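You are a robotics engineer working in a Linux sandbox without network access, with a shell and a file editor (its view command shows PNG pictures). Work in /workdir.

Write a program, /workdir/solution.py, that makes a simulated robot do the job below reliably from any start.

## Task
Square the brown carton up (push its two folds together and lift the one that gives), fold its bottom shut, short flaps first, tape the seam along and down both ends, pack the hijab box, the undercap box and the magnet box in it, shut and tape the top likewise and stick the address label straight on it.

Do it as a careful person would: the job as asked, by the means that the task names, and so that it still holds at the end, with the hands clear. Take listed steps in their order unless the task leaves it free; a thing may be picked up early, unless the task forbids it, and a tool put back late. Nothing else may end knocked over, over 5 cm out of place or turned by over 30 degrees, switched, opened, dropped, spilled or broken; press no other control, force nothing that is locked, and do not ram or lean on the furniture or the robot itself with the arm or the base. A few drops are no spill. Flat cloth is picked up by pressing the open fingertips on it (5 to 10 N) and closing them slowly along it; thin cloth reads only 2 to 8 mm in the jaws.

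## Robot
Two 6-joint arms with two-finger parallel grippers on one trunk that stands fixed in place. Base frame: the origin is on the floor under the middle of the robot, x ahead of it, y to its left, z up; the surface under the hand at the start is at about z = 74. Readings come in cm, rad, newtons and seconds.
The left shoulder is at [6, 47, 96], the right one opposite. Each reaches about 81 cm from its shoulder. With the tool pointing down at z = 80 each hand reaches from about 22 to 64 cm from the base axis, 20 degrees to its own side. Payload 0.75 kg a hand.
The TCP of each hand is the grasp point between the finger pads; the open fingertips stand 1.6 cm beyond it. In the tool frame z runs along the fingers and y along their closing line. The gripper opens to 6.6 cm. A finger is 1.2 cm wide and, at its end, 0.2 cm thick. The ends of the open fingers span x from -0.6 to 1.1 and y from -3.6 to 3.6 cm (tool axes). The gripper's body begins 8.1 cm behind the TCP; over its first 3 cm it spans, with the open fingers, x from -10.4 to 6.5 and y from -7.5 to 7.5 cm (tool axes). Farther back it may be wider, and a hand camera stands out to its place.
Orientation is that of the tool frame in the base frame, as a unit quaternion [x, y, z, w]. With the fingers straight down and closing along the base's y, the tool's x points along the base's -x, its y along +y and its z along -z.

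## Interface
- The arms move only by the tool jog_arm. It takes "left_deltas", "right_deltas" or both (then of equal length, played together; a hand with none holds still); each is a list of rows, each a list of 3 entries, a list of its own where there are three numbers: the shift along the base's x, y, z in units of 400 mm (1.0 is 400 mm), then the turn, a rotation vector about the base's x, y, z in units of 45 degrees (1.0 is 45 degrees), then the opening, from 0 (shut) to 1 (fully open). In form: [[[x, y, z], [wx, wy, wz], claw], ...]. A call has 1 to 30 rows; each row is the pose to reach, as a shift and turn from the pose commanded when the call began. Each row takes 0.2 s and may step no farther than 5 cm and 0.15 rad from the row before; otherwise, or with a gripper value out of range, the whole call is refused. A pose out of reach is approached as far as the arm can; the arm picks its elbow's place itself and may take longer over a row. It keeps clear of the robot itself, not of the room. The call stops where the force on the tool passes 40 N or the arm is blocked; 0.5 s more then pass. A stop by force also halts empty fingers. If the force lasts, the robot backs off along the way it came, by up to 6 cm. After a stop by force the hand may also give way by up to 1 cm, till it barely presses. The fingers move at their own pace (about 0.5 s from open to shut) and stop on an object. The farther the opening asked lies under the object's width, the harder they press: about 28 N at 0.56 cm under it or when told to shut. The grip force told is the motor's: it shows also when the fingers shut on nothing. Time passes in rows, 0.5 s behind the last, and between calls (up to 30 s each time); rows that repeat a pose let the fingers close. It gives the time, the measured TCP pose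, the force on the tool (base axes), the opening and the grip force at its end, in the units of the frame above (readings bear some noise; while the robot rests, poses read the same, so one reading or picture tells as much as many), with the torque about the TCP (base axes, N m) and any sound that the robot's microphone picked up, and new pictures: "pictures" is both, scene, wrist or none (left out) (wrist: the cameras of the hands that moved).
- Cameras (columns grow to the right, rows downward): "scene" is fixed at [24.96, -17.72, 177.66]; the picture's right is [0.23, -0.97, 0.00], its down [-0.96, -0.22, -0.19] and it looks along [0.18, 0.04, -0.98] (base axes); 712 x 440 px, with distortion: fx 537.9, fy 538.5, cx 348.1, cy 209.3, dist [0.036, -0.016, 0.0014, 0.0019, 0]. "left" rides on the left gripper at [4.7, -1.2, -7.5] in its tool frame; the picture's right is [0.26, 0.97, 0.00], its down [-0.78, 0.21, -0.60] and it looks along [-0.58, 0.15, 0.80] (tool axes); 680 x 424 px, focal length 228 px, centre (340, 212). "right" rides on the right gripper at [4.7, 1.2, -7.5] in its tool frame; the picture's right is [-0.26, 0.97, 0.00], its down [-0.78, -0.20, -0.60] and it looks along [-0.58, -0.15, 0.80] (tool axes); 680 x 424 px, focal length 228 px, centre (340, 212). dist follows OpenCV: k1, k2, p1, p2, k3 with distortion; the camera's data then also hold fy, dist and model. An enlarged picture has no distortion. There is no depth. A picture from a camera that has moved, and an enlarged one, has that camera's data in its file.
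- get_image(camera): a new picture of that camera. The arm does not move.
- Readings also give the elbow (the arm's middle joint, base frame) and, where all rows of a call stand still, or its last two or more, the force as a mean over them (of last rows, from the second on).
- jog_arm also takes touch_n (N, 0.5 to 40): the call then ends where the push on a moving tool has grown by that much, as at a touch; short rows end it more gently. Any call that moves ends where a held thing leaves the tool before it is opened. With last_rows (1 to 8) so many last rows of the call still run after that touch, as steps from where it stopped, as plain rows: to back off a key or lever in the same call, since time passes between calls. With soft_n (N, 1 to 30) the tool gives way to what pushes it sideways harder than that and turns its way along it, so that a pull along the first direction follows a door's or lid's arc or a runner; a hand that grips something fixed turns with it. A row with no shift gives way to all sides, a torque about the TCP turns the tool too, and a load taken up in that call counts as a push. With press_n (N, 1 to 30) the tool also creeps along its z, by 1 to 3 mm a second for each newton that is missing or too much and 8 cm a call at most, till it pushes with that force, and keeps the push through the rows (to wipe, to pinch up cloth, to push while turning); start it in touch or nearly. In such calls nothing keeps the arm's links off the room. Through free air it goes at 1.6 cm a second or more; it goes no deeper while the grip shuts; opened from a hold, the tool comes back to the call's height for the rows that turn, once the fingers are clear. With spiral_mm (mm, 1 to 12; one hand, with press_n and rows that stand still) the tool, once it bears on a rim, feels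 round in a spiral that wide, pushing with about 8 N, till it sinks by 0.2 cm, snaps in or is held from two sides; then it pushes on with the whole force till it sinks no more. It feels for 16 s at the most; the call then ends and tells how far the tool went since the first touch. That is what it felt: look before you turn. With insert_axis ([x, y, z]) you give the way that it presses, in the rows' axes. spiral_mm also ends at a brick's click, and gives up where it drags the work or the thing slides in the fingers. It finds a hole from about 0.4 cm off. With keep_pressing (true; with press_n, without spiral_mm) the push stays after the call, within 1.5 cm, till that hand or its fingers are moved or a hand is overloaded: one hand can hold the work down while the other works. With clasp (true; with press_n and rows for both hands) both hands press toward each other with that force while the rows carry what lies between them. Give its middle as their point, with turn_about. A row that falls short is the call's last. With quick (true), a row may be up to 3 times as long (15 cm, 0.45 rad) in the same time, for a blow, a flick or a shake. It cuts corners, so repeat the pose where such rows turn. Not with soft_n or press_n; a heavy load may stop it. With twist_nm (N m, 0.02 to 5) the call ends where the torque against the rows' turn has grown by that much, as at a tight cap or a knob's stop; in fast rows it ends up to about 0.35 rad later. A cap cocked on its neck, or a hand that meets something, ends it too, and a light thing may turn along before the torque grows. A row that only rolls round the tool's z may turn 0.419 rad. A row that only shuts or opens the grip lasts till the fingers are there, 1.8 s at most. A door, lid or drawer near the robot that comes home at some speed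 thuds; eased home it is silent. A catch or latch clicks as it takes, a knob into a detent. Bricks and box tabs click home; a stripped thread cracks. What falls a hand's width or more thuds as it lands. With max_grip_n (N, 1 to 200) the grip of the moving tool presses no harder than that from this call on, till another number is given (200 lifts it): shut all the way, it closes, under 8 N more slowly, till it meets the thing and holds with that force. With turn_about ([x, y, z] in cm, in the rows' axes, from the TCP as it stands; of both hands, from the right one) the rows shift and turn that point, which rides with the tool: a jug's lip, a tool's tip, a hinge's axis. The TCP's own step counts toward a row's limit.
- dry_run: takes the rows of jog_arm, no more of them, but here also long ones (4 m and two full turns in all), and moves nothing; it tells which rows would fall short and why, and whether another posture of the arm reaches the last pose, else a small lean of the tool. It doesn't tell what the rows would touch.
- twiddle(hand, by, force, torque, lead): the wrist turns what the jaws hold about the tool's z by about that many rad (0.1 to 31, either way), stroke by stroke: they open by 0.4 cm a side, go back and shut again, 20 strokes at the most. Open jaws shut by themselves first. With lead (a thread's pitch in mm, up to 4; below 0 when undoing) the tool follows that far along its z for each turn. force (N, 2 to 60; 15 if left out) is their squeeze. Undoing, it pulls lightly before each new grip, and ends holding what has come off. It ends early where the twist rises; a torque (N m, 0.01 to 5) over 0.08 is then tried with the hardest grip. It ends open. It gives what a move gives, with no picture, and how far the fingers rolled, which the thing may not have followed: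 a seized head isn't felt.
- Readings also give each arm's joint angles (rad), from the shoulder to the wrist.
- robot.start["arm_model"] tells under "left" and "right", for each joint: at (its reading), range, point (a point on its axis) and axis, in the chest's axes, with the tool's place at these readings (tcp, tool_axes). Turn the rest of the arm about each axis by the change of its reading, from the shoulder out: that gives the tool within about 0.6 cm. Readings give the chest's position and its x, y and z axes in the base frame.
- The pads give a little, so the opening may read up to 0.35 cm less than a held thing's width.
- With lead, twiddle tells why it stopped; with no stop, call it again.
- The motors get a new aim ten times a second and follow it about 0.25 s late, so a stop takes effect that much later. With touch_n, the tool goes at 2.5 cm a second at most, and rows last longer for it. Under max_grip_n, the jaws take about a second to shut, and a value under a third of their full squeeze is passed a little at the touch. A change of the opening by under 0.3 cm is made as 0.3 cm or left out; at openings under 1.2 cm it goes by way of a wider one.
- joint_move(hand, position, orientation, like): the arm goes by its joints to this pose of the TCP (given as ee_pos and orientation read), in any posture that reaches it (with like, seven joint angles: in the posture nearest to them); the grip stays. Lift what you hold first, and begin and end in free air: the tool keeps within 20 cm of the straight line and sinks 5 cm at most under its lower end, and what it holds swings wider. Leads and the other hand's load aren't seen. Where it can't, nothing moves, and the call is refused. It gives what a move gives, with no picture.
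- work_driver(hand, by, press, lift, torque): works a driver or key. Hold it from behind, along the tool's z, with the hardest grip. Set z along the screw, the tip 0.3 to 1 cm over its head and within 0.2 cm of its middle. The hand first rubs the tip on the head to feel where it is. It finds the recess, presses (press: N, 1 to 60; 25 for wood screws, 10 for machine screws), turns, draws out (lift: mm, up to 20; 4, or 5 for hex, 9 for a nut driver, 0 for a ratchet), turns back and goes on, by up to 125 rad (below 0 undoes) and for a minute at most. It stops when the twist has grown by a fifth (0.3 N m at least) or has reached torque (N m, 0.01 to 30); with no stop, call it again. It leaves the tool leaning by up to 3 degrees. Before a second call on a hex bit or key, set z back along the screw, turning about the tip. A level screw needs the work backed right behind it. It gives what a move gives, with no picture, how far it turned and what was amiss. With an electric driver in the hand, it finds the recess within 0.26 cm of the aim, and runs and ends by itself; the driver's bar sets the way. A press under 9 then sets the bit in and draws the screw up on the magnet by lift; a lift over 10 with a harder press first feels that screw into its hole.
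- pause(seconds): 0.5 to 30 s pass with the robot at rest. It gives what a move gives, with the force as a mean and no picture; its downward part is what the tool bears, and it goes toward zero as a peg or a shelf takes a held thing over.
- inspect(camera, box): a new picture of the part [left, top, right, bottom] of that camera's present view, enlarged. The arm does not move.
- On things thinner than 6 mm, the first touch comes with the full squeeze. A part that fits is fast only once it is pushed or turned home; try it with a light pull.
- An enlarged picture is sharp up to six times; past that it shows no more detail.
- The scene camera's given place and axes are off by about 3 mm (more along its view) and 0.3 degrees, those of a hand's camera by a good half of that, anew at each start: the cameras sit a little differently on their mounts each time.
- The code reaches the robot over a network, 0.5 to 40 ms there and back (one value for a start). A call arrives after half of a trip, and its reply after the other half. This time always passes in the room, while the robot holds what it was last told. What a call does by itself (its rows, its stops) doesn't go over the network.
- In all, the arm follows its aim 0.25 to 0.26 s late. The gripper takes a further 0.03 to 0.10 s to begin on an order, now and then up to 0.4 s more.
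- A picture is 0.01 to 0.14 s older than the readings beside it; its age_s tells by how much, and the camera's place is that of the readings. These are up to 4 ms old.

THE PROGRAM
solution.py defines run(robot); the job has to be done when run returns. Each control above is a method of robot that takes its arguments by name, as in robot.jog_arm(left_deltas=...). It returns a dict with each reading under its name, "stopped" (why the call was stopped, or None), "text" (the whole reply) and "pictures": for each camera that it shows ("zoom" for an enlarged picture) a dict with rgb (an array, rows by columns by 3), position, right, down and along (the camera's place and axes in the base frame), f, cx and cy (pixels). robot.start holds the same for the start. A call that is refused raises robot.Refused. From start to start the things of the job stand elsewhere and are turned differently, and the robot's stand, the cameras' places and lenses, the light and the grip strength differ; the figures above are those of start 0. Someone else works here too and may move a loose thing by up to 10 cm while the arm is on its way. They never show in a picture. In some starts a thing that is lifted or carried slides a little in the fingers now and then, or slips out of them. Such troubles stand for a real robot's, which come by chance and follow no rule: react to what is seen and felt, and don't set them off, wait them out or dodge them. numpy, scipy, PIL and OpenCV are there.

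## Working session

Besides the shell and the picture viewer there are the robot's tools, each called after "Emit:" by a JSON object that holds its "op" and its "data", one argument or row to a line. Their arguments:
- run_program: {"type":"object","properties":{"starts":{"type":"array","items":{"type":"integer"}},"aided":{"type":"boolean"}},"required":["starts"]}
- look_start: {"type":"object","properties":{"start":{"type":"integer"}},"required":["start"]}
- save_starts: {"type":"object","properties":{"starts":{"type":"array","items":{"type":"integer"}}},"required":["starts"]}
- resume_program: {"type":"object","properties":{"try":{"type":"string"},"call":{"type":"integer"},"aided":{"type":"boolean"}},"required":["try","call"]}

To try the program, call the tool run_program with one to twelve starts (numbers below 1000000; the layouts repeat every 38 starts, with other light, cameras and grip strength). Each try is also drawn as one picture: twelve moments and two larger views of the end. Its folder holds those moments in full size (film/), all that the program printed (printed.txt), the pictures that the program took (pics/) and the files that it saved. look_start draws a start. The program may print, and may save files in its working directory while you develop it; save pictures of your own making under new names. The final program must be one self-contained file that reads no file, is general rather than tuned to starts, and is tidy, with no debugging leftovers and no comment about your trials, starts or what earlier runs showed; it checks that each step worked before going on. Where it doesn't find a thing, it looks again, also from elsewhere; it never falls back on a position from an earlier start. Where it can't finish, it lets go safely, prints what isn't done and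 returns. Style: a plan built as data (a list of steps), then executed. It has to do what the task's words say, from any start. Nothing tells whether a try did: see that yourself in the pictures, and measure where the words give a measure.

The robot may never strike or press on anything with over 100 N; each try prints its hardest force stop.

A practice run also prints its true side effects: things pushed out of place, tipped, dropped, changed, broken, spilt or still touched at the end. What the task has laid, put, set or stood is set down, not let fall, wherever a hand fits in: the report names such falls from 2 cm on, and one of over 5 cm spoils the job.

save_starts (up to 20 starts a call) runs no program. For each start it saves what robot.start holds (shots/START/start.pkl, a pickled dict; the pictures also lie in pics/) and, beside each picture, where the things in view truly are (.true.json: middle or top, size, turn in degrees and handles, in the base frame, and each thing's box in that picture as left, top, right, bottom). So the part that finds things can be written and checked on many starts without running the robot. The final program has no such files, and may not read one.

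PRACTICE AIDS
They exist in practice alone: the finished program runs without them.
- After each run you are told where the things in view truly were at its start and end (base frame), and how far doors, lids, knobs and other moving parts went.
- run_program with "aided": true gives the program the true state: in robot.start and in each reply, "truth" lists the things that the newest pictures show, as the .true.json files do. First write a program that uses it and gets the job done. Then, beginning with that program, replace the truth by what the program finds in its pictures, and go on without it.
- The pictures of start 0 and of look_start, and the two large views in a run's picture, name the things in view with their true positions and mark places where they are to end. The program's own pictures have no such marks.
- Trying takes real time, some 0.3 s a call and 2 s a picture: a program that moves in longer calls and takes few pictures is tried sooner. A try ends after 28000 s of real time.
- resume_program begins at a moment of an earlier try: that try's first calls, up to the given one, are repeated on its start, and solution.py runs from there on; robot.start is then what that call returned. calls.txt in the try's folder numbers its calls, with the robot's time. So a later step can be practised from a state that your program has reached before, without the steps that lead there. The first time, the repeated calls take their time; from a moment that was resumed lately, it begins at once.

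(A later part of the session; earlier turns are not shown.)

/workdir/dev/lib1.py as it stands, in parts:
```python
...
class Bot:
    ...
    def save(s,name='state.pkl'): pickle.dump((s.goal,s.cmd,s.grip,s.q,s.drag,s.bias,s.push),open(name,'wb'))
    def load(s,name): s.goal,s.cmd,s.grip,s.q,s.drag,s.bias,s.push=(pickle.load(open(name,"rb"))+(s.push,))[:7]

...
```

Emit:
{"op": "resume_program", "data": {
  "try": "103_start4",
  "call": 163,
  "aided": true
}}

```text
start 4: the program ran to its end; ended at 363 s after 14 calls; force stops 0; side effects: swap gun is still touched; picture: runs/106_start4/film.png
truly, at the start (base frame, cm): brown carton middle [46.0, -6.6, 74.2], turned -78.0 degrees; hijab box middle [39.3, 20.2, 75.9], turned -77.0 degrees; brown carton inside top [41.6, -7.6, 81.8], turned -78.0 degrees; undercap box middle [55.9, 15.4, 75.7], turned -165.0 degrees; magnet box middle [43.9, 33.8, 75.3], turned 28.0 degrees; address label middle [54.8, 30.6, 81.5], turned -94.0 degrees; brown carton left bottom flap middle [36.9, -5.0, 74.8], turned to 0.0 degrees (shut 90.0, open 0.0); brown carton front bottom flap middle [37.3, -8.5, 74.2], turned to 0.0 degrees (shut 90.0, open 0.0); brown carton left wall middle [45.2, -3.2, 74.8], turned to 2.0 degrees (shut 90.0, open 0.0); brown carton back bottom flap middle [40.4, -23.2, 75.1], turned to 0.0 degrees (shut 90.0, open 0.0); brown carton back wall middle [49.1, -21.3, 75.1], turned to 178.0 degrees (shut 90.0, open 0.0); brown carton left top flap middle [53.5, -1.4, 74.8], turned to 0.0 degrees (shut 90.0, open 0.0); brown carton front top flap middle [54.7, -4.8, 74.2], turned to 0.0 degrees (shut 90.0, open 0.0); rung bracket middle [32.5, 40.5, 76.1], turned -94.0 degrees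; rung bracket middle [38.3, 40.5, 76.1], turned -90.0 degrees; brown carton back top flap middle [57.8, -19.4, 75.1], turned to 0.0 degrees (shut 90.0, open 0.0)
truly, at the end (base frame, cm): brown carton middle [31.0, -8.6, 86.6], turned -56.0 degrees; hijab box middle [30.7, 32.7, 75.9], turned 89.0 degrees; brown carton inside top [37.4, -4.4, 91.1], turned -56.0 degrees; undercap box middle [55.9, 15.4, 75.7], turned -165.0 degrees; magnet box middle [43.9, 33.8, 75.3], turned 28.0 degrees; address label middle [54.8, 30.6, 81.5], turned -94.0 degrees; red tape gun middle [45.5, -42.9, 99.1], turned 18.0 degrees; rung bracket middle [32.5, 40.5, 76.1], turned -94.0 degrees; rung bracket middle [38.3, 40.5, 76.1], turned -90.0 degrees; brown carton right wall middle [43.6, -13.6, 86.6], turned to 90.3 degrees (shut 90.0, open 0.0); rung bracket middle [44.1, 40.5, 76.1], turned -86.0 degrees; brown carton right bottom flap middle [41.4, -10.5, 91.4], turned to 88.5 degrees (shut 90.0, open 0.0); rung middle [46.5, 45.7, 75.9], turned 0.0 degrees; brown carton left wall middle [31.2, 5.0, 86.6], turned to 90.3 degrees (shut 90.0, open 0.0); ring cap middle [63.5, -67.5, 74.7], turned 90.0 degrees; rung bracket middle [49.9, 40.5, 76.1], turned -94.0 degrees
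truly, parts that move: brown carton left bottom flap turns from 90 (shut) to 0 (open) degrees: 0 at the start, 0 to 90.1 on the way, 90.1 at the end; brown carton front bottom flap turns from 90 (shut) to 0 (open) degrees: 0 at the start, 0 to 53 on the way, 53 at the end; brown carton left wall turns from 90 (shut) to 0 (open) degrees: 2 at the start, 2 to 90.3 on the way, 90.3 at the end; brown carton back bottom flap turns from 90 (shut) to 0 (open) degrees: 0 at the start, 0 to 0 on the way, 0 at the end; brown carton back wall turns from 90 (shut) to 0 (open) degrees: 178 at the start, 178 to 178 on the way, 178 at the end; brown carton left top flap turns from 90 (shut) to 0 (open) degrees: 0 at the start, 0 to 0 on the way, 0 at the end; brown carton front top flap turns from 90 (shut) to 0 (open) degrees: 0 at the start, 0 to 0 on the way, 0 at the end; brown carton back top flap turns from 90 (shut) to 0 (open) degrees: 0 at the start, 0 to 0 on the way, 0 at the end
```

```bash
cd /workdir; ./lg 106 | head -24
```

```text
/workdir/runs/106_start4
   stand ([37.3 -4.3 -57] (54 85 50 85 0)) TRUE [37.3 -4.4 -56] {fbf: 53 rbf: 88 rw: 90 lw: 90 lbf: 90} (86.6 90)
165 [30.6 -51.3 106.6] [30.5 -51.1 107.5] 0 [-3.7 1 16.5]
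167 [48.1 -45.8 90.6] [48.2 -45.6 91.3] 5.94 [-12.5 -0.4 20.8]
168 [48.1 -45.8 83.6] [48.2 -45.6 83.8] 5.94 [-14.3 -0.1 23.6]
169 [48.1 -45.8 83.6] [48.1 -45.7 83.5] 5.94 [-14.3 0 21.3]
171 [48.1 -45.8 76.6] [48.1 -45.8 76.7] 5.94 [-14.6 0.1 21.8]
172 [48.1 -45.8 76.6] [48.1 -45.8 76.5] 5.94 [-13.5 0.3 20.1]
173 [48.1 -45.8 76.6] [48.1 -45.9 76.5] 2.21 [-12.7 0.1 18.3]
174 [48.1 -45.8 80.6] [48.3 -45.7 80.4] 2.18 [15.7 1.8 -23.9]
175 [42.1 -45.8 98.6] [42.5 -45.6 98.7] 2.18 [-0.9 0.7 -7.2]
Place(x=np.float64(50.843636363636364) y=np.float64(-43.06472727272727) yaw=np.float64(17.63261052476358))
   gun 177 centre [3.7 -1.6 0.1] handle [-5.6 0.2 -1.4] droop 10 open 2.18 tilt 2
```

```bash
cd /workdir; for r in 103_start4 104_start4 106_start4; do sed -n 163,178p runs/$r/calls.txt | tr '\n' ';' | sed 's/ s / /g; s/jog_arm/j/g'; echo; done; diff runs/104_start4/solution.py runs/106_start4/solution.py | head -20; grep -n "gun" runs/103_start4/log.txt | head; python - <<'E'
import json,glob
for r in ('103_start4','104_start4','106_start4'):
    for f in sorted(glob.glob(f'/workdir/runs/{r}/pics/*_right.json'))[:3]: print(f[14:],json.load(open(f))['position'])
E
```

```text
163 342.4 inspect;164 344.6 inspect;165 348.0 j;166 348.1 get_image;167 355.0 j;168 355.9 j;169 356.6 j;170 356.6 get_image;171 358.5 j;172 359.2 j;173 360.7 j;174 362.7 j;175 365.2 j;176 367.6 j;177 367.6 get_image;178 369.7 j;
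163 342.4 inspect;164 342.5 inspect;165 346.8 j;166 346.8 get_image;167 353.7 j;168 354.6 j;169 355.3 j;170 355.4 get_image;171 357.4 j;172 358.1 j;173 359.6 j;174 361.6 j;175 361.6 get_image;176 361.6 get_image;177 364.2 j;178 364.2 get_image;
163 342.4 inspect;164 342.5 inspect;165 346.1 j;166 346.1 get_image;167 352.8 j;168 353.7 j;169 354.4 j;170 354.4 get_image;171 356.3 j;172 357.0 j;173 358.5 j;174 360.5 j;175 363.0 j;176 363.0 get_image;177 363.0 get_image;
2649,2653c2649,2650
<     log(rnd(in_hand(ZERO)),rnd(in_hand(vec(-9.5,-1.8,0))))
<     watch(job,lambda: gun_in_hand(job,True) if len(job.right.extent) else None)
<     def stop(s): raise Done
<     Roller.sight=stop
<     steps(job,tape_seam)
---
>     def f(): log(job.robot.calls,rnd(job.right.goal.p),rnd(job.right.pose.p),job.right.opening,rnd(job.right.force()))
>     watch(job,f); find_carton(job); take_gun(job); log(job.gun); gun_in_hand(job,True)
44:XX call 207 Trouble('the tape gun is not to be seen') find:1107 < find_gun:1218 < take_gun:1743 < tape_seam:1938
46:XX call 222 Trouble('the tape gun is not to be seen') find:1107 < find_gun:1218 < take_gun:1743 < tape_seam:1938
48:XX call 237 Trouble('the tape gun is not to be seen') find:1107 < find_gun:1218 < take_gun:1743 < tape_seam:1938
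103_start4/pics/000_right.json [23.61, -4.28, 102.49]
103_start4/pics/196_right.json [52.27, -45.22, 91.48]
103_start4/pics/229_right.json [45.24, -43.42, 101.03]
104_start4/pics/203_right.json [52.21, -45.12, 91.54]
104_start4/pics/209_right.json [52.56, -45.08, 88.7]
104_start4/pics/212_right.json [46.55, -45.44, 107.13]
106_start4/pics/204_right.json [52.29, -45.09, 91.59]
106_start4/pics/211_right.json [46.52, -45.35, 106.99]
```

```bash
cd /workdir; ./lg 103_start1 | grep "   go" | sed -n '3,32p' | cut -c1-135; python - <<'E'
from PIL import Image
import glob
fs=sorted(glob.glob('/workdir/runs/103_start1/pics/*.png'))[-7:-3]
print(fs)
W=Image.new('RGB',(1700,530))
for i,f in enumerate(fs[:2]): W.paste(Image.open(f).resize((850,530)),((i%3)*850,0))
W.save('/workdir/v/a.png')
E
```

```text
   go 244 [12.5 0 -5] -25 4.5 at [13.5 0.1 -5.4] lead [0 0.1 0] pt [-0.3 -0.5 0.6] F [4.5 1.2 0.4] pry 2  heard: rip
   go 245 [12.5 0 -3.2] -25 5.4 at [13.1 0.1 -3.8] lead [0 0 0.3] pt [-0 0.1 0.6] F [3 5.9 -3.4] pry 4  heard: rip
   go 246 [12.5 0 -1.7] -25 6.1 at [12.4 0.2 -1.8] lead [0 -0 0.6] pt [0.2 0.6 0.6] F [2.7 6 -2.8] pry 4  
   go 247 [12.8 0 2.4] -25 0 at [13.2 -0.1 3] lead [0 -0.1 0.7] pt [0.1 0.5 0.6] F [0.2 0.1 1.3] pry 0  
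   go 248 [9.8 0 2.4] 5 0 at [10.7 -0.1 3.1] lead [0 -0.1 0.7] pt [0.1 0.5 0.6] F [-0.1 1.5 2] pry 0  
   go 249 [9.8 0 2.4] 5 0 at [10.1 -0.1 2.5] lead [-0.7 -0.1 0.2] pt [0.1 0.5 0.6] F [0.2 0.8 2.2] pry 0  
   go 250 [9.8 0 1.2] 8 5.7 at [10.6 -0.3 1] lead [-1 -0 0] pt [0.1 0.5 0.6] F [0.3 -0.1 6.4] pry 2  heard: rip
   go 251 [6.5 0 1.2] 8 3.1 at [6.5 0.3 1.2] lead [-1.4 0.2 0] pt [-0.1 0.5 0.6] F [0.3 1.1 5.5] pry 0  heard: rip
   go 252 [3 0 1.2] 8 2.2 at [2.8 0.1 1.3] lead [-1.4 -0 0] pt [-0 0.5 0.6] F [-0.1 1 5.4] pry 0  heard: rip
   go 257 [0 0 1.2] 22 2 at [-0.5 -0.1 1.1] lead [-1.3 -0.1 0] pt [0 0.5 0.6] F [-0.4 0.9 2.8] pry 0  heard: rip
   go 258 [0 0 1.2] 22 3 at [-0.5 -0 1.2] lead [-1 0 0] pt [-0.1 0.4 0.6] F [-0.6 -0.8 5.6] pry 0  heard: rip
   go 259 [-3 0 1.2] 36 2 at [-3.2 -0 1] lead [-0.7 0 0] pt [-0.1 0.4 0.6] F [-0.8 1.3 2.2] pry 0  
   go 260 [-3 0 1.2] 36 3 at [-3 -0.1 1.2] lead [-0.6 0.1 0] pt [-0.3 0.3 0.6] F [-0.4 -0.5 4.4] pry 0  heard: rip
   go 261 [-6 0 1.2] 48 3.1 at [-6 -0.1 1.1] lead [-0.6 0.1 0] pt [-0.3 0.3 0.6] F [0.1 0.2 2.9] pry 0  
   go 262 [-6 0 1.2] 48 4.2 at [-5.9 -0.2 1.2] lead [-0.6 0.2 0] pt [-0.4 0.2 0.6] F [0.3 -1 4.6] pry 0  heard: rip
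   go 263 [-8.3 0 1.2] 52 4.1 at [-8 -0.2 1.2] lead [-0.7 0.3 0] pt [-0.4 0.2 0.6] F [0.7 -1.2 4.4] pry 0  
   go 264 [-10 0 1.2] 52 4.2 at [-9.8 0.1 1.2] lead [-0.8 0.4 0] pt [-0.4 0.1 0.6] F [0.7 -0.8 4.4] pry 0  heard: rip
   go 265 [-13.3 0 1.6] 52 0 at [-13.5 0.8 2.8] lead [-1 0.4 0] pt [-0.4 0.1 0.6] F [-1 1.2 1.8] pry 0  
   go 266 [-13.1 0 -2] 56 0 at [-13.5 0.7 -0.8] lead [-1 0.4 0] pt [-0.4 0.1 0.6] F [-1.1 1.1 1.7] pry 0  
   go 267 [-13.1 0 -2] 56 0 at [-13.4 0.2 -2.2] lead [-0.7 -0.2 -0.9] pt [-0.4 0.1 0.6] F [-1.2 0.8 1.9] pry 0  
   go 268 [-12.5 0 -2] 56 4.2 at [-13.4 0.3 -3.8] lead [0 -0.3 -0.8] pt [-0.4 0.1 0.6] F [-5.3 1 1.6] pry 8  heard: rip
   go 269 [-12.5 0 -2] 56 3.2 at [-13.2 0.4 -2.8] lead [0 -0.5 0.3] pt [0.1 -0.2 0.6] F [-3.2 1.5 1.2] pry 10  
   go 270 [-12.5 0 -3.3] 54 2 at [-8.7 -0.2 1.4] lead [0 -0.7 0.8] pt [0.6 -0.5 0.7] F [-1.2 0.9 1.8] pry 10  
   go 271 [-12.5 0 -3.3] 54 2 at [-13.3 0.1 -6.3] lead [0 -0.7 -2.1] pt [0.1 -0.2 0.6] F [-2.2 0.8 1.6] pry 10  
   go 272 [-12.5 0 -3.3] 54 2 at [-8.7 0 0.5] lead [0 -0.7 -0.3] pt [0.6 -0.5 0.7] F [-1.3 1.2 1.7] pry 10  
   go 273 [-12.5 0 -3.3] 54 2 at [-13.3 0.1 -6.8] lead [0 -0.7 -2.5] pt [0.1 -0.2 0.6] F [-2.4 1.6 1.4] pry 10  
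   go 274 [-12.5 0 -3.3] 54 2 at [-12.6 0.2 -5.2] lead [0 -0.8 -0.4] pt [0.6 -0.5 0.7] F [-1.4 1.9 1.2] pry 10  
['/workdir/runs/103_start1/pics/251_scene.png', '/workdir/runs/103_start1/pics/256_right.png', '/workdir/runs/103_start1/pics/263_scene.png', '/workdir/runs/103_start1/pics/273_zoom.png']
```

View /workdir/v/a.png

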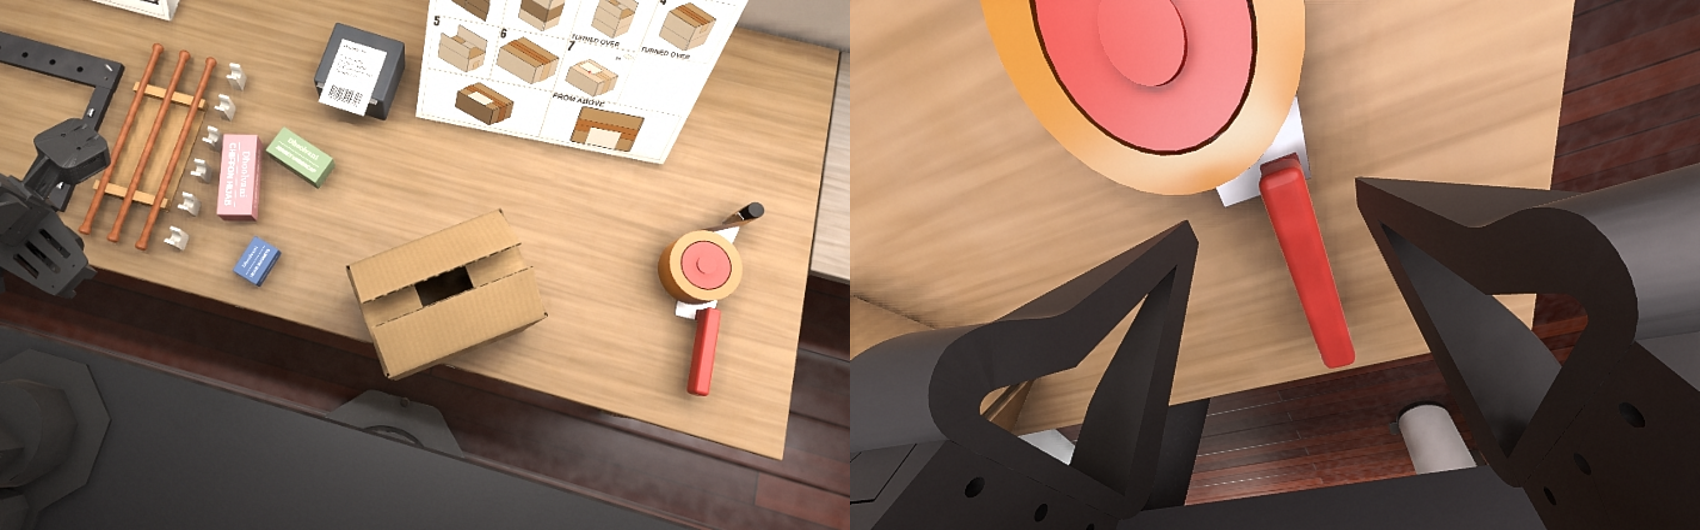

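```bash
cd /workdir && wc -l src/*.py && cat src/10_geometry.py src/20_arms.py
```

```text
   118 src/10_geometry.py
   442 src/20_arms.py
   255 src/30_sight.py
   164 src/35_things.py
   283 src/40_job.py
   435 src/50_carton.py
   238 src/60_tape.py
   148 src/70_parking.py
   174 src/75_boxes.py
   125 src/80_label.py
    74 src/90_plan.py
  2456 total
"""Makes up a carton, packs three boxes in it, tapes it shut and labels it.

The job is the list PLAN at the end of this file. Lengths are in cm, forces in newtons, and
angles in degrees except for joint angles. Everything is in the robot's base frame.
"""
import copy
import itertools
import math
from collections import namedtuple
from functools import partial

import cv2
import numpy as np
from scipy import ndimage, spatial
from scipy.spatial.transform import Rotation

# --------------------------------------------------------------------------------------------
# Geometry
# --------------------------------------------------------------------------------------------

X, Y, Z = np.eye(3)
ZERO = np.zeros(3)
TABLE = 74.0


class Trouble(Exception):
    """A step did not go as planned."""


def vec(*values):
    return np.array(values, float)


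def norm(v):
    return float(np.linalg.norm(v))


def unit(v):
    return np.asarray(v, float) / norm(v)


def sin_cos(degrees):
    return math.sin(math.radians(degrees)), math.cos(math.radians(degrees))


def heading(degrees):
    sin, cos = sin_cos(degrees)
    return vec(cos, sin, 0)


def bearing(v):
    return math.degrees(math.atan2(v[1], v[0]))


def wrap(angle, period=360):
    return (angle + period / 2) % period - period / 2


def matrix(rotation_vector):
    return Rotation.from_rotvec(rotation_vector).as_matrix()


def rotvec(R):
    return Rotation.from_matrix(R).as_rotvec()


def turn(axis, degrees):
    return matrix(unit(axis) * math.radians(degrees))


def lean(direction, tilt, roll=0):
    """Tool axes with the fingers tilted from straight down toward a level direction.

    Without roll the fingers close across that direction and the camera hangs below them.
    """
    sin, cos = sin_cos(tilt)
    z, y = sin * direction - cos * Z, np.cross(Z, direction)
    return np.column_stack([np.cross(y, z), y, z]) @ turn(Z, roll)


class Place(namedtuple('Place', 'x y yaw')):
    """Where a thing stands on the table. Its length lies along u, and n points across it."""

    @property
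    def u(self):
        return heading(self.yaw)

    @property
    def n(self):
        return heading(self.yaw + 90)

    @property
    def axes(self):
        return np.column_stack([self.u, self.n, Z])

    def at(self, along=0.0, across=0.0, up=0.0):
        return vec(self.x, self.y, TABLE) + self.axes @ (along, across, up)

    def world(self, points):
        return self.at() + np.asarray(points) @ self.axes.T

    def local(self, points):
        return (np.asarray(points) - self.at()) @ self.axes

    def shifted(self, along=0.0, across=0.0):
        return Place(*self.at(along, across)[:2], self.yaw)

    def both_ways(self):
        return [self, self._replace(yaw=wrap(self.yaw + 180))]

    def toward(self, other, share):
        return Place(*(a + (b - a) * share for a, b in zip(self, other)))

    def near(self, other, distance, angle, period=180):
        return (norm(self.at() - other.at()) <= distance
                and abs(wrap(self.yaw - other.yaw, period)) <= angle)


# --------------------------------------------------------------------------------------------
# The arms
# --------------------------------------------------------------------------------------------

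TIP = 1.6
OPENING = 6.6
SHOULDER = {'left': vec(6, 47, 96), 'right': vec(6, -47, 96)}
MIRROR = {'left': -1, 'right': 1}
UPPER_ARM, FOREARM, WRIST_TO_TCP = vec(6, 0, 30), 30.0, 20.0
ARM_LENGTH = norm(UPPER_ARM) + FOREARM
JOINT_LOW = vec(-3.05, -1.81, 0.035, -3.05, -1.83, -3.05)
JOINT_HIGH = vec(3.05, 1.22, 3.10, 3.05, 2.19, 3.05)
WRIST_BEND = 4
FOLDED = vec(0.1, -0.35, 2.0)
RAISED = vec(-0.35, 1.3)

# The joints are soft: their stiffness (N cm/rad), how far friction and gravity leave them behind
# their command (rad), and how uncertain the torques are that follow from this (N cm).
STIFFNESS = vec(6000, 26500, 22700, 1200, 4000, 1000)
DRAG = vec(2.2, 10, 6, 3.5, 4, 3) / 1000
SAG = vec(0.5, -6, -3.5, 0, 0, 0) / 1000
TORQUE_NOISE = vec(15, 250, 140, 6, 15, 5)

# A pose of the TCP, the opening (0 to 1) and the force to exert there. None keeps what was.
Pose = namedtuple('Pose', 'p R grip push', defaults=(None,) * 4)


def tip_at(point, R, grip=None, push=None):
    return Pose(point - TIP * R[:, 2], R, grip, push)


def moved(pose, shift):
    return pose._replace(p=pose.p + shift)


def about_z(angle):
    sin, cos = math.sin(angle), math.cos(angle)
    return np.array([[cos, -sin, 0], [sin, cos, 0], [0, 0, 1]])


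def about_y(angle):
    sin, cos = math.sin(angle), math.cos(angle)
    return np.array([[cos, 0, sin], [0, 1, 0], [-sin, 0, cos]])


def chain(hand, q):
    """The TCP's pose at these joint angles, with each joint's axis and a point on it."""
    side, shoulder = MIRROR[hand], SHOULDER[hand]
    base = about_z(side * q[0])
    elbow = shoulder + base @ about_y(q[1]) @ UPPER_ARM
    forearm = base @ about_y(q[1] + q[2])
    wrist = elbow + FOREARM * forearm[:, 2]
    rolled = forearm @ about_z(side * q[3])
    R = rolled @ about_y(q[4]) @ about_z(side * q[5])
    axes = [side * Z, base[:, 1], base[:, 1], side * forearm[:, 2], rolled[:, 1], side * R[:, 2]]
    points = [shoulder, shoulder, elbow, wrist, wrist, wrist]
    return Pose(wrist + WRIST_TO_TCP * R[:, 2], R), np.array(axes), np.array(points)


def jacobian(hand, q, point=ZERO):
    """How a point of the tool (tool axes) moves and turns with the joints."""
    pose, axes, points = chain(hand, q)
    return np.vstack([np.cross(axes, pose.p + pose.R @ point - points).T, axes.T])


def slack(hand, pose):
    """How much farther the arm could stretch at this pose."""
    return ARM_LENGTH - norm(pose.p - WRIST_TO_TCP * pose.R[:, 2] - SHOULDER[hand])


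def postures(hand, pose):
    """The joint angles for a pose, with the wrist bent one way and the other."""
    wrist = pose.p - WRIST_TO_TCP * pose.R[:, 2] - SHOULDER[hand]
    upper, crook = norm(UPPER_ARM), math.atan2(UPPER_ARM[0], UPPER_ARM[2])
    swing, side = math.atan2(wrist[1], wrist[0]), MIRROR[hand]
    bend = math.acos(min(1.0, (wrist @ wrist - upper ** 2 - FOREARM ** 2) / (2 * upper * FOREARM)))
    lift = (math.atan2(norm(wrist[:2]), wrist[2]) - crook
            - math.atan2(FOREARM * math.sin(bend), upper + FOREARM * math.cos(bend)))
    M = (about_z(swing) @ about_y(lift + bend + crook)).T @ pose.R
    roll, spin = math.atan2(M[1, 2], M[0, 2]), math.atan2(M[2, 1], -M[2, 0])
    pitch = math.acos(min(1.0, max(-1.0, M[2, 2])))
    return [vec(side * swing, lift, bend + crook, side * wrap(roll + half, math.tau), sign * pitch,
                side * wrap(spin + half, math.tau)) for sign, half in ((1, 0), (-1, math.pi))]


def posture_near(hand, pose, near):
    options = postures(hand, pose)
    for q in options:
        q[3::2] = near[3::2] + wrap(q[3::2] - near[3::2], math.tau)
    return min(options, key=lambda q: np.abs(q - near).sum())


def blend(a, b, share):
    R = matrix(share * rotvec(b.R @ a.R.T)) @ a.R
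    push = None if a.push is None or b.push is None else a.push + share * (b.push - a.push)
    return Pose(a.p + share * (b.p - a.p), R, b.grip, push)


def steps_between(a, b, length, angle):
    return max(1, math.ceil(max(norm(b.p - a.p) / length, norm(rotvec(b.R @ a.R.T)) / angle) - 1e-6))


def best_posture(hand, path):
    """The posture to begin a path in, and how easily the arm follows it (over 0 if it can)."""
    poses = [path[0]]
    for a, b in zip(path, path[1:]):
        count = steps_between(a, b, 6, 0.2)
        poses += [blend(a, b, (i + 1) / count) for i in range(count)]
    reach = (min(slack(hand, pose) for pose in poses) - 3.5) / 10
    options = []
    for first in postures(hand, path[0]):
        Q = np.array(list(itertools.accumulate(poses, lambda q, pose: posture_near(hand, pose, q),
                                               initial=first)))
        margin = min((Q - JOINT_LOW).min(), (JOINT_HIGH - Q).min(),
                     (Q[:, WRIST_BEND] * np.sign(first[WRIST_BEND])).min() - 0.1) - 0.08
        options.append((min(margin, 0.4) - 0.04 * np.abs(Q[:, 3]).mean(), margin, first))
    _, margin, first = max(options, key=lambda option: option[0])
    return first, min(reach, margin)


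class Arm:
    """One arm: where it is meant to be, what it is told, and where it is."""

    def __init__(self, hand, reading):
        self.hand, self.offsets = hand, np.zeros(6)
        self.empty()
        self.read(reading)
        self.restart(min(1.0, self.opening / OPENING))

    def empty(self):
        self.carry(TIP * Z, 0.0, ZERO, np.zeros((0, 3)))

    def carry(self, point, weight, centre, extent):
        """Notes the held thing: where it works, its weight and centre, and its outer points."""
        self.point, self.weight, self.centre, self.extent = point, weight, centre, extent

    def read(self, reading):
        self.reported = Pose(vec(*reading[self.hand + '_ee_pos']),
                             Rotation.from_quat(reading[self.hand + '_orientation']).as_matrix())
        self.motors = posture_near(self.hand, self.reported,
                                   np.delete(reading[self.hand + '_joint angles'], 2))
        self.opening = reading[self.hand + '_opening']

    @property
    def joints(self):
        return self.motors + self.offsets

    @property
    def pose(self):
        return chain(self.hand, self.joints)[0]

    def restart(self, grip):
        """Takes the measured pose as the commanded one, as the robot does after a stop."""
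        self.told, self.goal = self.reported, self.pose._replace(grip=grip, push=ZERO)
        self.q, self.drag, self.bias, self.trim = self.joints, np.zeros(6), SAG, np.zeros(6)

    def _holding_torque(self, q):
        return self.weight * jacobian(self.hand, q, self.centre)[2]

    def aim(self, goal):
        """The command that brings the soft arm to a goal and makes it push there."""
        q = posture_near(self.hand, goal, self.q)
        self.drag = np.clip(self.drag + (q - self.q) / 0.003, -1, 1)
        self.q, self.goal = q, goal
        torque = goal.push @ jacobian(self.hand, q, self.point)[:3] + self._holding_torque(q)
        lead = DRAG * (1 + self.weight / 12) * self.drag + self.bias + torque / STIFFNESS
        motors = chain(self.hand, q - self.offsets)[0]
        lead = self.trim + jacobian(self.hand, q - self.offsets) @ lead
        command = Pose(motors.p + lead[:3], matrix(lead[3:]) @ motors.R, goal.grip)
        inward = unit(SHOULDER[self.hand] - command.p + WRIST_TO_TCP * command.R[:, 2])
        return moved(command, max(0.0, 1.2 - slack(self.hand, command)) * inward)

    def at(self, place, R, grip=None, push=None):
        """The pose that puts the working point at a place."""
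        return Pose(place - R @ self.point, R, grip, push)

    def place(self):
        """Where the working point is."""
        return self.pose.p + self.pose.R @ self.point

    def lag(self):
        """How far the working point is short of its goal."""
        return self.goal.p + self.goal.R @ self.point - self.place()

    def correct(self):
        """Takes up what the arm falls short by in free air."""
        shift = np.clip(self.goal.p - self.pose.p, -1.5, 1.5)
        twist = np.clip(rotvec(self.goal.R @ self.pose.R.T), -0.06, 0.06)
        self.trim = self.trim + 0.8 * np.r_[shift, twist]

    def nudge(self, shift):
        self.trim = self.trim + np.r_[shift, ZERO]

    def force(self, free=None):
        """The force on the working point, from how far the joints yield.

        free is a direction in which the force is known to be small.
        """
        q, told = self.joints, posture_near(self.hand, self.told, self.motors)
        yielded = self.motors - told + SAG + DRAG * self.drag
        torque = (STIFFNESS * yielded + self._holding_torque(q)) / TORQUE_NOISE
        lever = jacobian(self.hand, q, self.point)[:3].T / TORQUE_NOISE[:, None]
        if free is not None:
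            lever, torque = np.vstack([lever, free / 1.5]), np.r_[torque, 0]
        return np.linalg.lstsq(lever, torque, rcond=None)[0]

    def give(self, direction):
        """How far the working point yields to one newton."""
        lever = direction @ jacobian(self.hand, self.q, self.point)[:3]
        return float((lever ** 2 / STIFFNESS).sum())


def hand_points(grip):
    """Points on the outside of a hand (tool axes): fingers, rail, camera, bracket and wrist."""
    half = grip * OPENING / 2
    points = [(x * (0.6 + 0.34 * back), y * min(half + 0.2 + 0.5 * back, 6.5), TIP - back)
              for back in (0, 1.2, 2.5, 4, 6.5) for x in (-1, 0, 1) for y in (-1, 1)]
    points += [(x, y, z) for x in (-2, 2) for y in (-7.5, -4, 0, 4, 7.5) for z in (-8.1, -11.1)]
    points += [(x, y, z) for x in (-10.4, -7) for y in (-2.2, 2.2) for z in (-8.1, -12)]
    points += [(6.5, y, z) for y in (-2.5, 0, 2.5) for z in (-6.8, -9.5)]
    points += [(x, y, z) for x in (-3.5, 3.5) for y in (-3.5, 3.5) for z in (-15, -19, -23)]
    return np.array(points, float)


def outer_points(pose, extent=np.zeros((0, 3))):
    return pose.p + np.vstack([hand_points(pose.grip), extent]) @ pose.R.T


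def sweep(hand, start, end, lift):
    """Poses along a straight line of the joints, with the arm raised in between."""
    shares = np.linspace(0, 1, 8 + math.ceil(np.abs(end - start).sum() / 0.02))[:, None]
    line = start + shares * (end - start)
    line[:, 1:3] += lift * np.clip(5 * np.minimum(shares, 1 - shares), 0, 1) * (RAISED - line[:, 1:3])
    poses = [chain(hand, q)[0] for q in line]
    kept = poses[:1]
    for pose, following in zip(poses[1:], poses[2:]):
        if steps_between(kept[-1], following, 4.4, 0.135) > 1:
            kept.append(pose)
    return kept[1:] + poses[-1:]


class Body:
    """Both arms, moved together."""

    def __init__(self, robot, room):
        self.robot, self.room = robot, room
        self.left, self.right = self.arms = Arm('left', robot.start), Arm('right', robot.start)
        self.heard = ''

    def _take(self, reading):
        self.heard += ''.join(line for line in reading['text'].splitlines() if line.startswith('heard'))
        for arm in self.arms:
            arm.read(reading)

    def _jog(self, commands, options):
        rows = {arm.hand + '_deltas': [[((c.p - arm.told.p) / 40).tolist(),
                                        (rotvec(c.R @ arm.told.R.T) / (math.pi / 4)).tolist(),
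                                        float(np.clip(c.grip, 0, 1))] for c in path]
                for arm, path in commands.items()}
        reading = self.robot.jog_arm(**rows, **options)
        self._take(reading)
        for arm, path in commands.items():
            arm.told = path[-1]
        if reading['stopped'] or 'out of reach' in reading['text']:
            for arm in self.arms if reading['stopped'] else commands:
                arm.restart(arm.goal.grip)
            return reading['stopped'] or 'a pose was out of reach'
        return None

    def move(self, waypoints, speed=4.0, spin=0.12, hold=0, may_stop=False, **options):
        """Follows straight lines through waypoints, each a pose for every arm that moves.

        speed and spin are cm and rad to a row. Tells whether the arms got to the end.
        """
        arms = list(waypoints[0])
        last, goals = {arm: arm.goal for arm in arms}, []
        for waypoint in waypoints:
            full = {arm: Pose(*(old if new is None else new
                                for old, new in zip(last[arm], waypoint[arm]))) for arm in arms}
            count = max(max(steps_between(last[arm], full[arm], speed, spin),
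                            math.ceil(norm(full[arm].push - last[arm].push) / 2.5)) for arm in arms)
            goals += [{arm: blend(last[arm], full[arm], (i + 1) / count) for arm in arms}
                      for i in range(count)]
            last = full
        goals += [last] * hold
        self.heard = ''
        while goals:
            commands = {arm: [arm.told] for arm in arms}
            while goals and len(commands[arms[0]]) < 26 and all(
                    norm(rotvec(goals[0][arm].R @ arm.told.R.T)) < 2.7 for arm in arms):
                aims = {arm: arm.aim(goal) for arm, goal in goals.pop(0).items()}
                count = max(steps_between(commands[arm][-1], aims[arm], 4.9, 0.148) for arm in arms)
                for arm, path in commands.items():
                    path += [blend(path[-1], aims[arm], (i + 1) / count) for i in range(count)]
            why = self._jog({arm: path[1:] for arm, path in commands.items()}, options)
            if why and may_stop:
                return False
            if why:
                raise Trouble(f'the arm stopped ({why})')
        return True

    def go(self, arm, *poses, **options):
        return self.move([{arm: pose} for pose in poses], **options)

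    def shift(self, arm, by, **options):
        return self.go(arm, Pose(arm.goal.p + by), **options)

    def wait(self, seconds):
        self._take(self.robot.pause(seconds=seconds))

    def settle(self, *arms, times=1):
        """Brings arms that are in free air onto their goals."""
        for _ in range(times):
            for arm in arms:
                arm.correct()
            self.move([{arm: Pose() for arm in arms}])
        for arm in arms:
            arm.correct()

    def level(self, arm, tolerance=0.06):
        """Works the arm through its friction to just the height of its goal."""
        for _ in range(8):
            short = arm.goal.p[2] - arm.pose.p[2]
            if abs(short) < tolerance:
                return
            change = np.r_[np.linalg.solve(jacobian(arm.hand, arm.q)[:3, :3], short * Z), ZERO]
            reverses = (change * arm.drag < 0) & (np.abs(change) > 0.001)
            arm.drag = np.where(reverses, np.sign(change) / 2, arm.drag)
            arm.bias = arm.bias + change
            self.go(arm, Pose())

    def flip_wrist(self, arm):
        """Bends a nearly straight wrist over to its other side, which jogging cannot do."""
        q = arm.q - arm.offsets
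        q[WRIST_BEND] *= -1
        pose = chain(arm.hand, q)[0]
        reading = self.robot.joint_move(hand=arm.hand, position=pose.p.tolist(),
                                        orientation=Rotation.from_matrix(pose.R).as_quat().tolist(),
                                        like=np.insert(q, 2, 0).tolist())
        self._take(reading)
        arm.restart(arm.goal.grip)
        if reading['stopped']:
            raise Trouble(f"the arm stopped ({reading['stopped']})")
        arm.told = pose

    def _route(self, arm, end, grip):
        """The lowest sweep to a posture that keeps the hand and its load clear of the room."""
        def clearance(pose):
            points = outer_points(pose._replace(grip=grip), arm.extent)
            return min(self.room.clearance(points), points[:, 2].min() - TABLE)

        wanted = min(3.0, 0.8 * clearance(arm.goal), 0.8 * clearance(chain(arm.hand, end)[0]))
        routes = []
        for lift in (0, 0.15, 0.3, 0.5, 0.8):
            poses = sweep(arm.hand, arm.q, end, lift)
            routes.append((min(wanted, *map(clearance, poses)), -lift, poses))
            if routes[-1][0] >= wanted:
                break
        return [pose._replace(grip=grip, push=ZERO) for pose in max(routes, key=lambda r: r[:2])[2]]

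    def _sweep(self, ends, grips):
        routes = {arm: self._route(arm, end, grips[arm]) for arm, end in ends.items()}
        for arm in ends:
            arm.trim, arm.bias = np.zeros(6), SAG
        self.move([{arm: route[min(i, len(route) - 1)] for arm, route in routes.items()}
                   for i in range(max(map(len, routes.values())))], speed=4.5, spin=0.14)

    def travel(self, waypoints):
        """Swings the arms through free air to the first waypoint, in postures that suit them all."""
        ends, grips, folded = {}, {}, {}
        for arm, first in waypoints[0].items():
            ends[arm], ease = best_posture(arm.hand, [waypoint[arm] for waypoint in waypoints])
            if ease < -0.2:
                raise Trouble(f'the {arm.hand} arm cannot reach that')
            grips[arm] = arm.goal.grip if first.grip is None else first.grip
            bend = arm.q[WRIST_BEND]
            if bend * ends[arm][WRIST_BEND] < 0:
                rolls = ends[arm] if bend > 0 else arm.q
                folded[arm] = np.r_[FOLDED, rolls[3], math.copysign(0.3, bend), rolls[5]]
        if folded:
            self._sweep(folded, grips)
        for arm in folded:
            self.flip_wrist(arm)
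        self._sweep(ends, grips)
        for arm, end in ends.items():
            if np.abs(arm.joints - end).max() > 0.5:
                raise Trouble(f'the {arm.hand} arm took another posture')
            arm.correct()

    def reach(self, arm, *poses):
        self.travel([{arm: pose} for pose in poses])


Block = namedtuple('Block', 'place length width height')


def block_distance(block, points):
    local = block.place.local(points)
    beyond = np.stack([np.abs(local[..., 0]) - block.length / 2,
                       np.abs(local[..., 1]) - block.width / 2, local[..., 2] - block.height], -1)
    return np.linalg.norm(np.maximum(beyond, 0), axis=-1) + np.minimum(beyond.max(axis=-1), 0)


class Room:
    """What stands in the hands' way: known things as blocks, and other clutter as maps."""

    CORNER, CELLS, CELL = vec(15, -85), (150, 300), 0.5
    LOW, TALL = 4.5, 30.0

    def __init__(self):
        self.blocks = {'platform': Block(Place(0, 0, 0), 42, 140, 10.5)}
        self.edge = 25.0
        self.clutter, self.free = {}, np.zeros(self.CELLS)

    def cells(self):
        index = np.moveaxis(np.indices(self.CELLS), 0, -1)
        return np.dstack([self.CORNER + self.CELL * index, np.full(self.CELLS, TABLE)])

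    def chart(self, low, tall, free):
        """Takes the cells that hold low or tall clutter, and those that are free."""
        self.clutter = {height: self.CELL * ndimage.distance_transform_edt(~mask)
                        for height, mask in ((self.LOW, low), (self.TALL, tall)) if mask.any()}
        self.free = self.CELL * ndimage.distance_transform_edt(free)

    def _read(self, chart, points):
        index = np.moveaxis((points[..., :2] - self.CORNER) / self.CELL, -1, 0)
        return ndimage.map_coordinates(chart, index, order=1, mode='nearest')

    def elbow_room(self, points):
        """How far points lie inside the free part of the table."""
        return self._read(self.free, points)

    def distances(self, points, without=()):
        """How far points are from everything on the table but the things named."""
        found = [np.hypot(self._read(chart, points), np.maximum(points[..., 2] - TABLE - height, 0))
                 for height, chart in self.clutter.items()]
        found += [block_distance(block, points) for name, block in self.blocks.items()
                  if name not in without]
        return np.min(found, axis=0)

    def clearance(self, points, without=()):
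        return float(self.distances(points, without).min())
```

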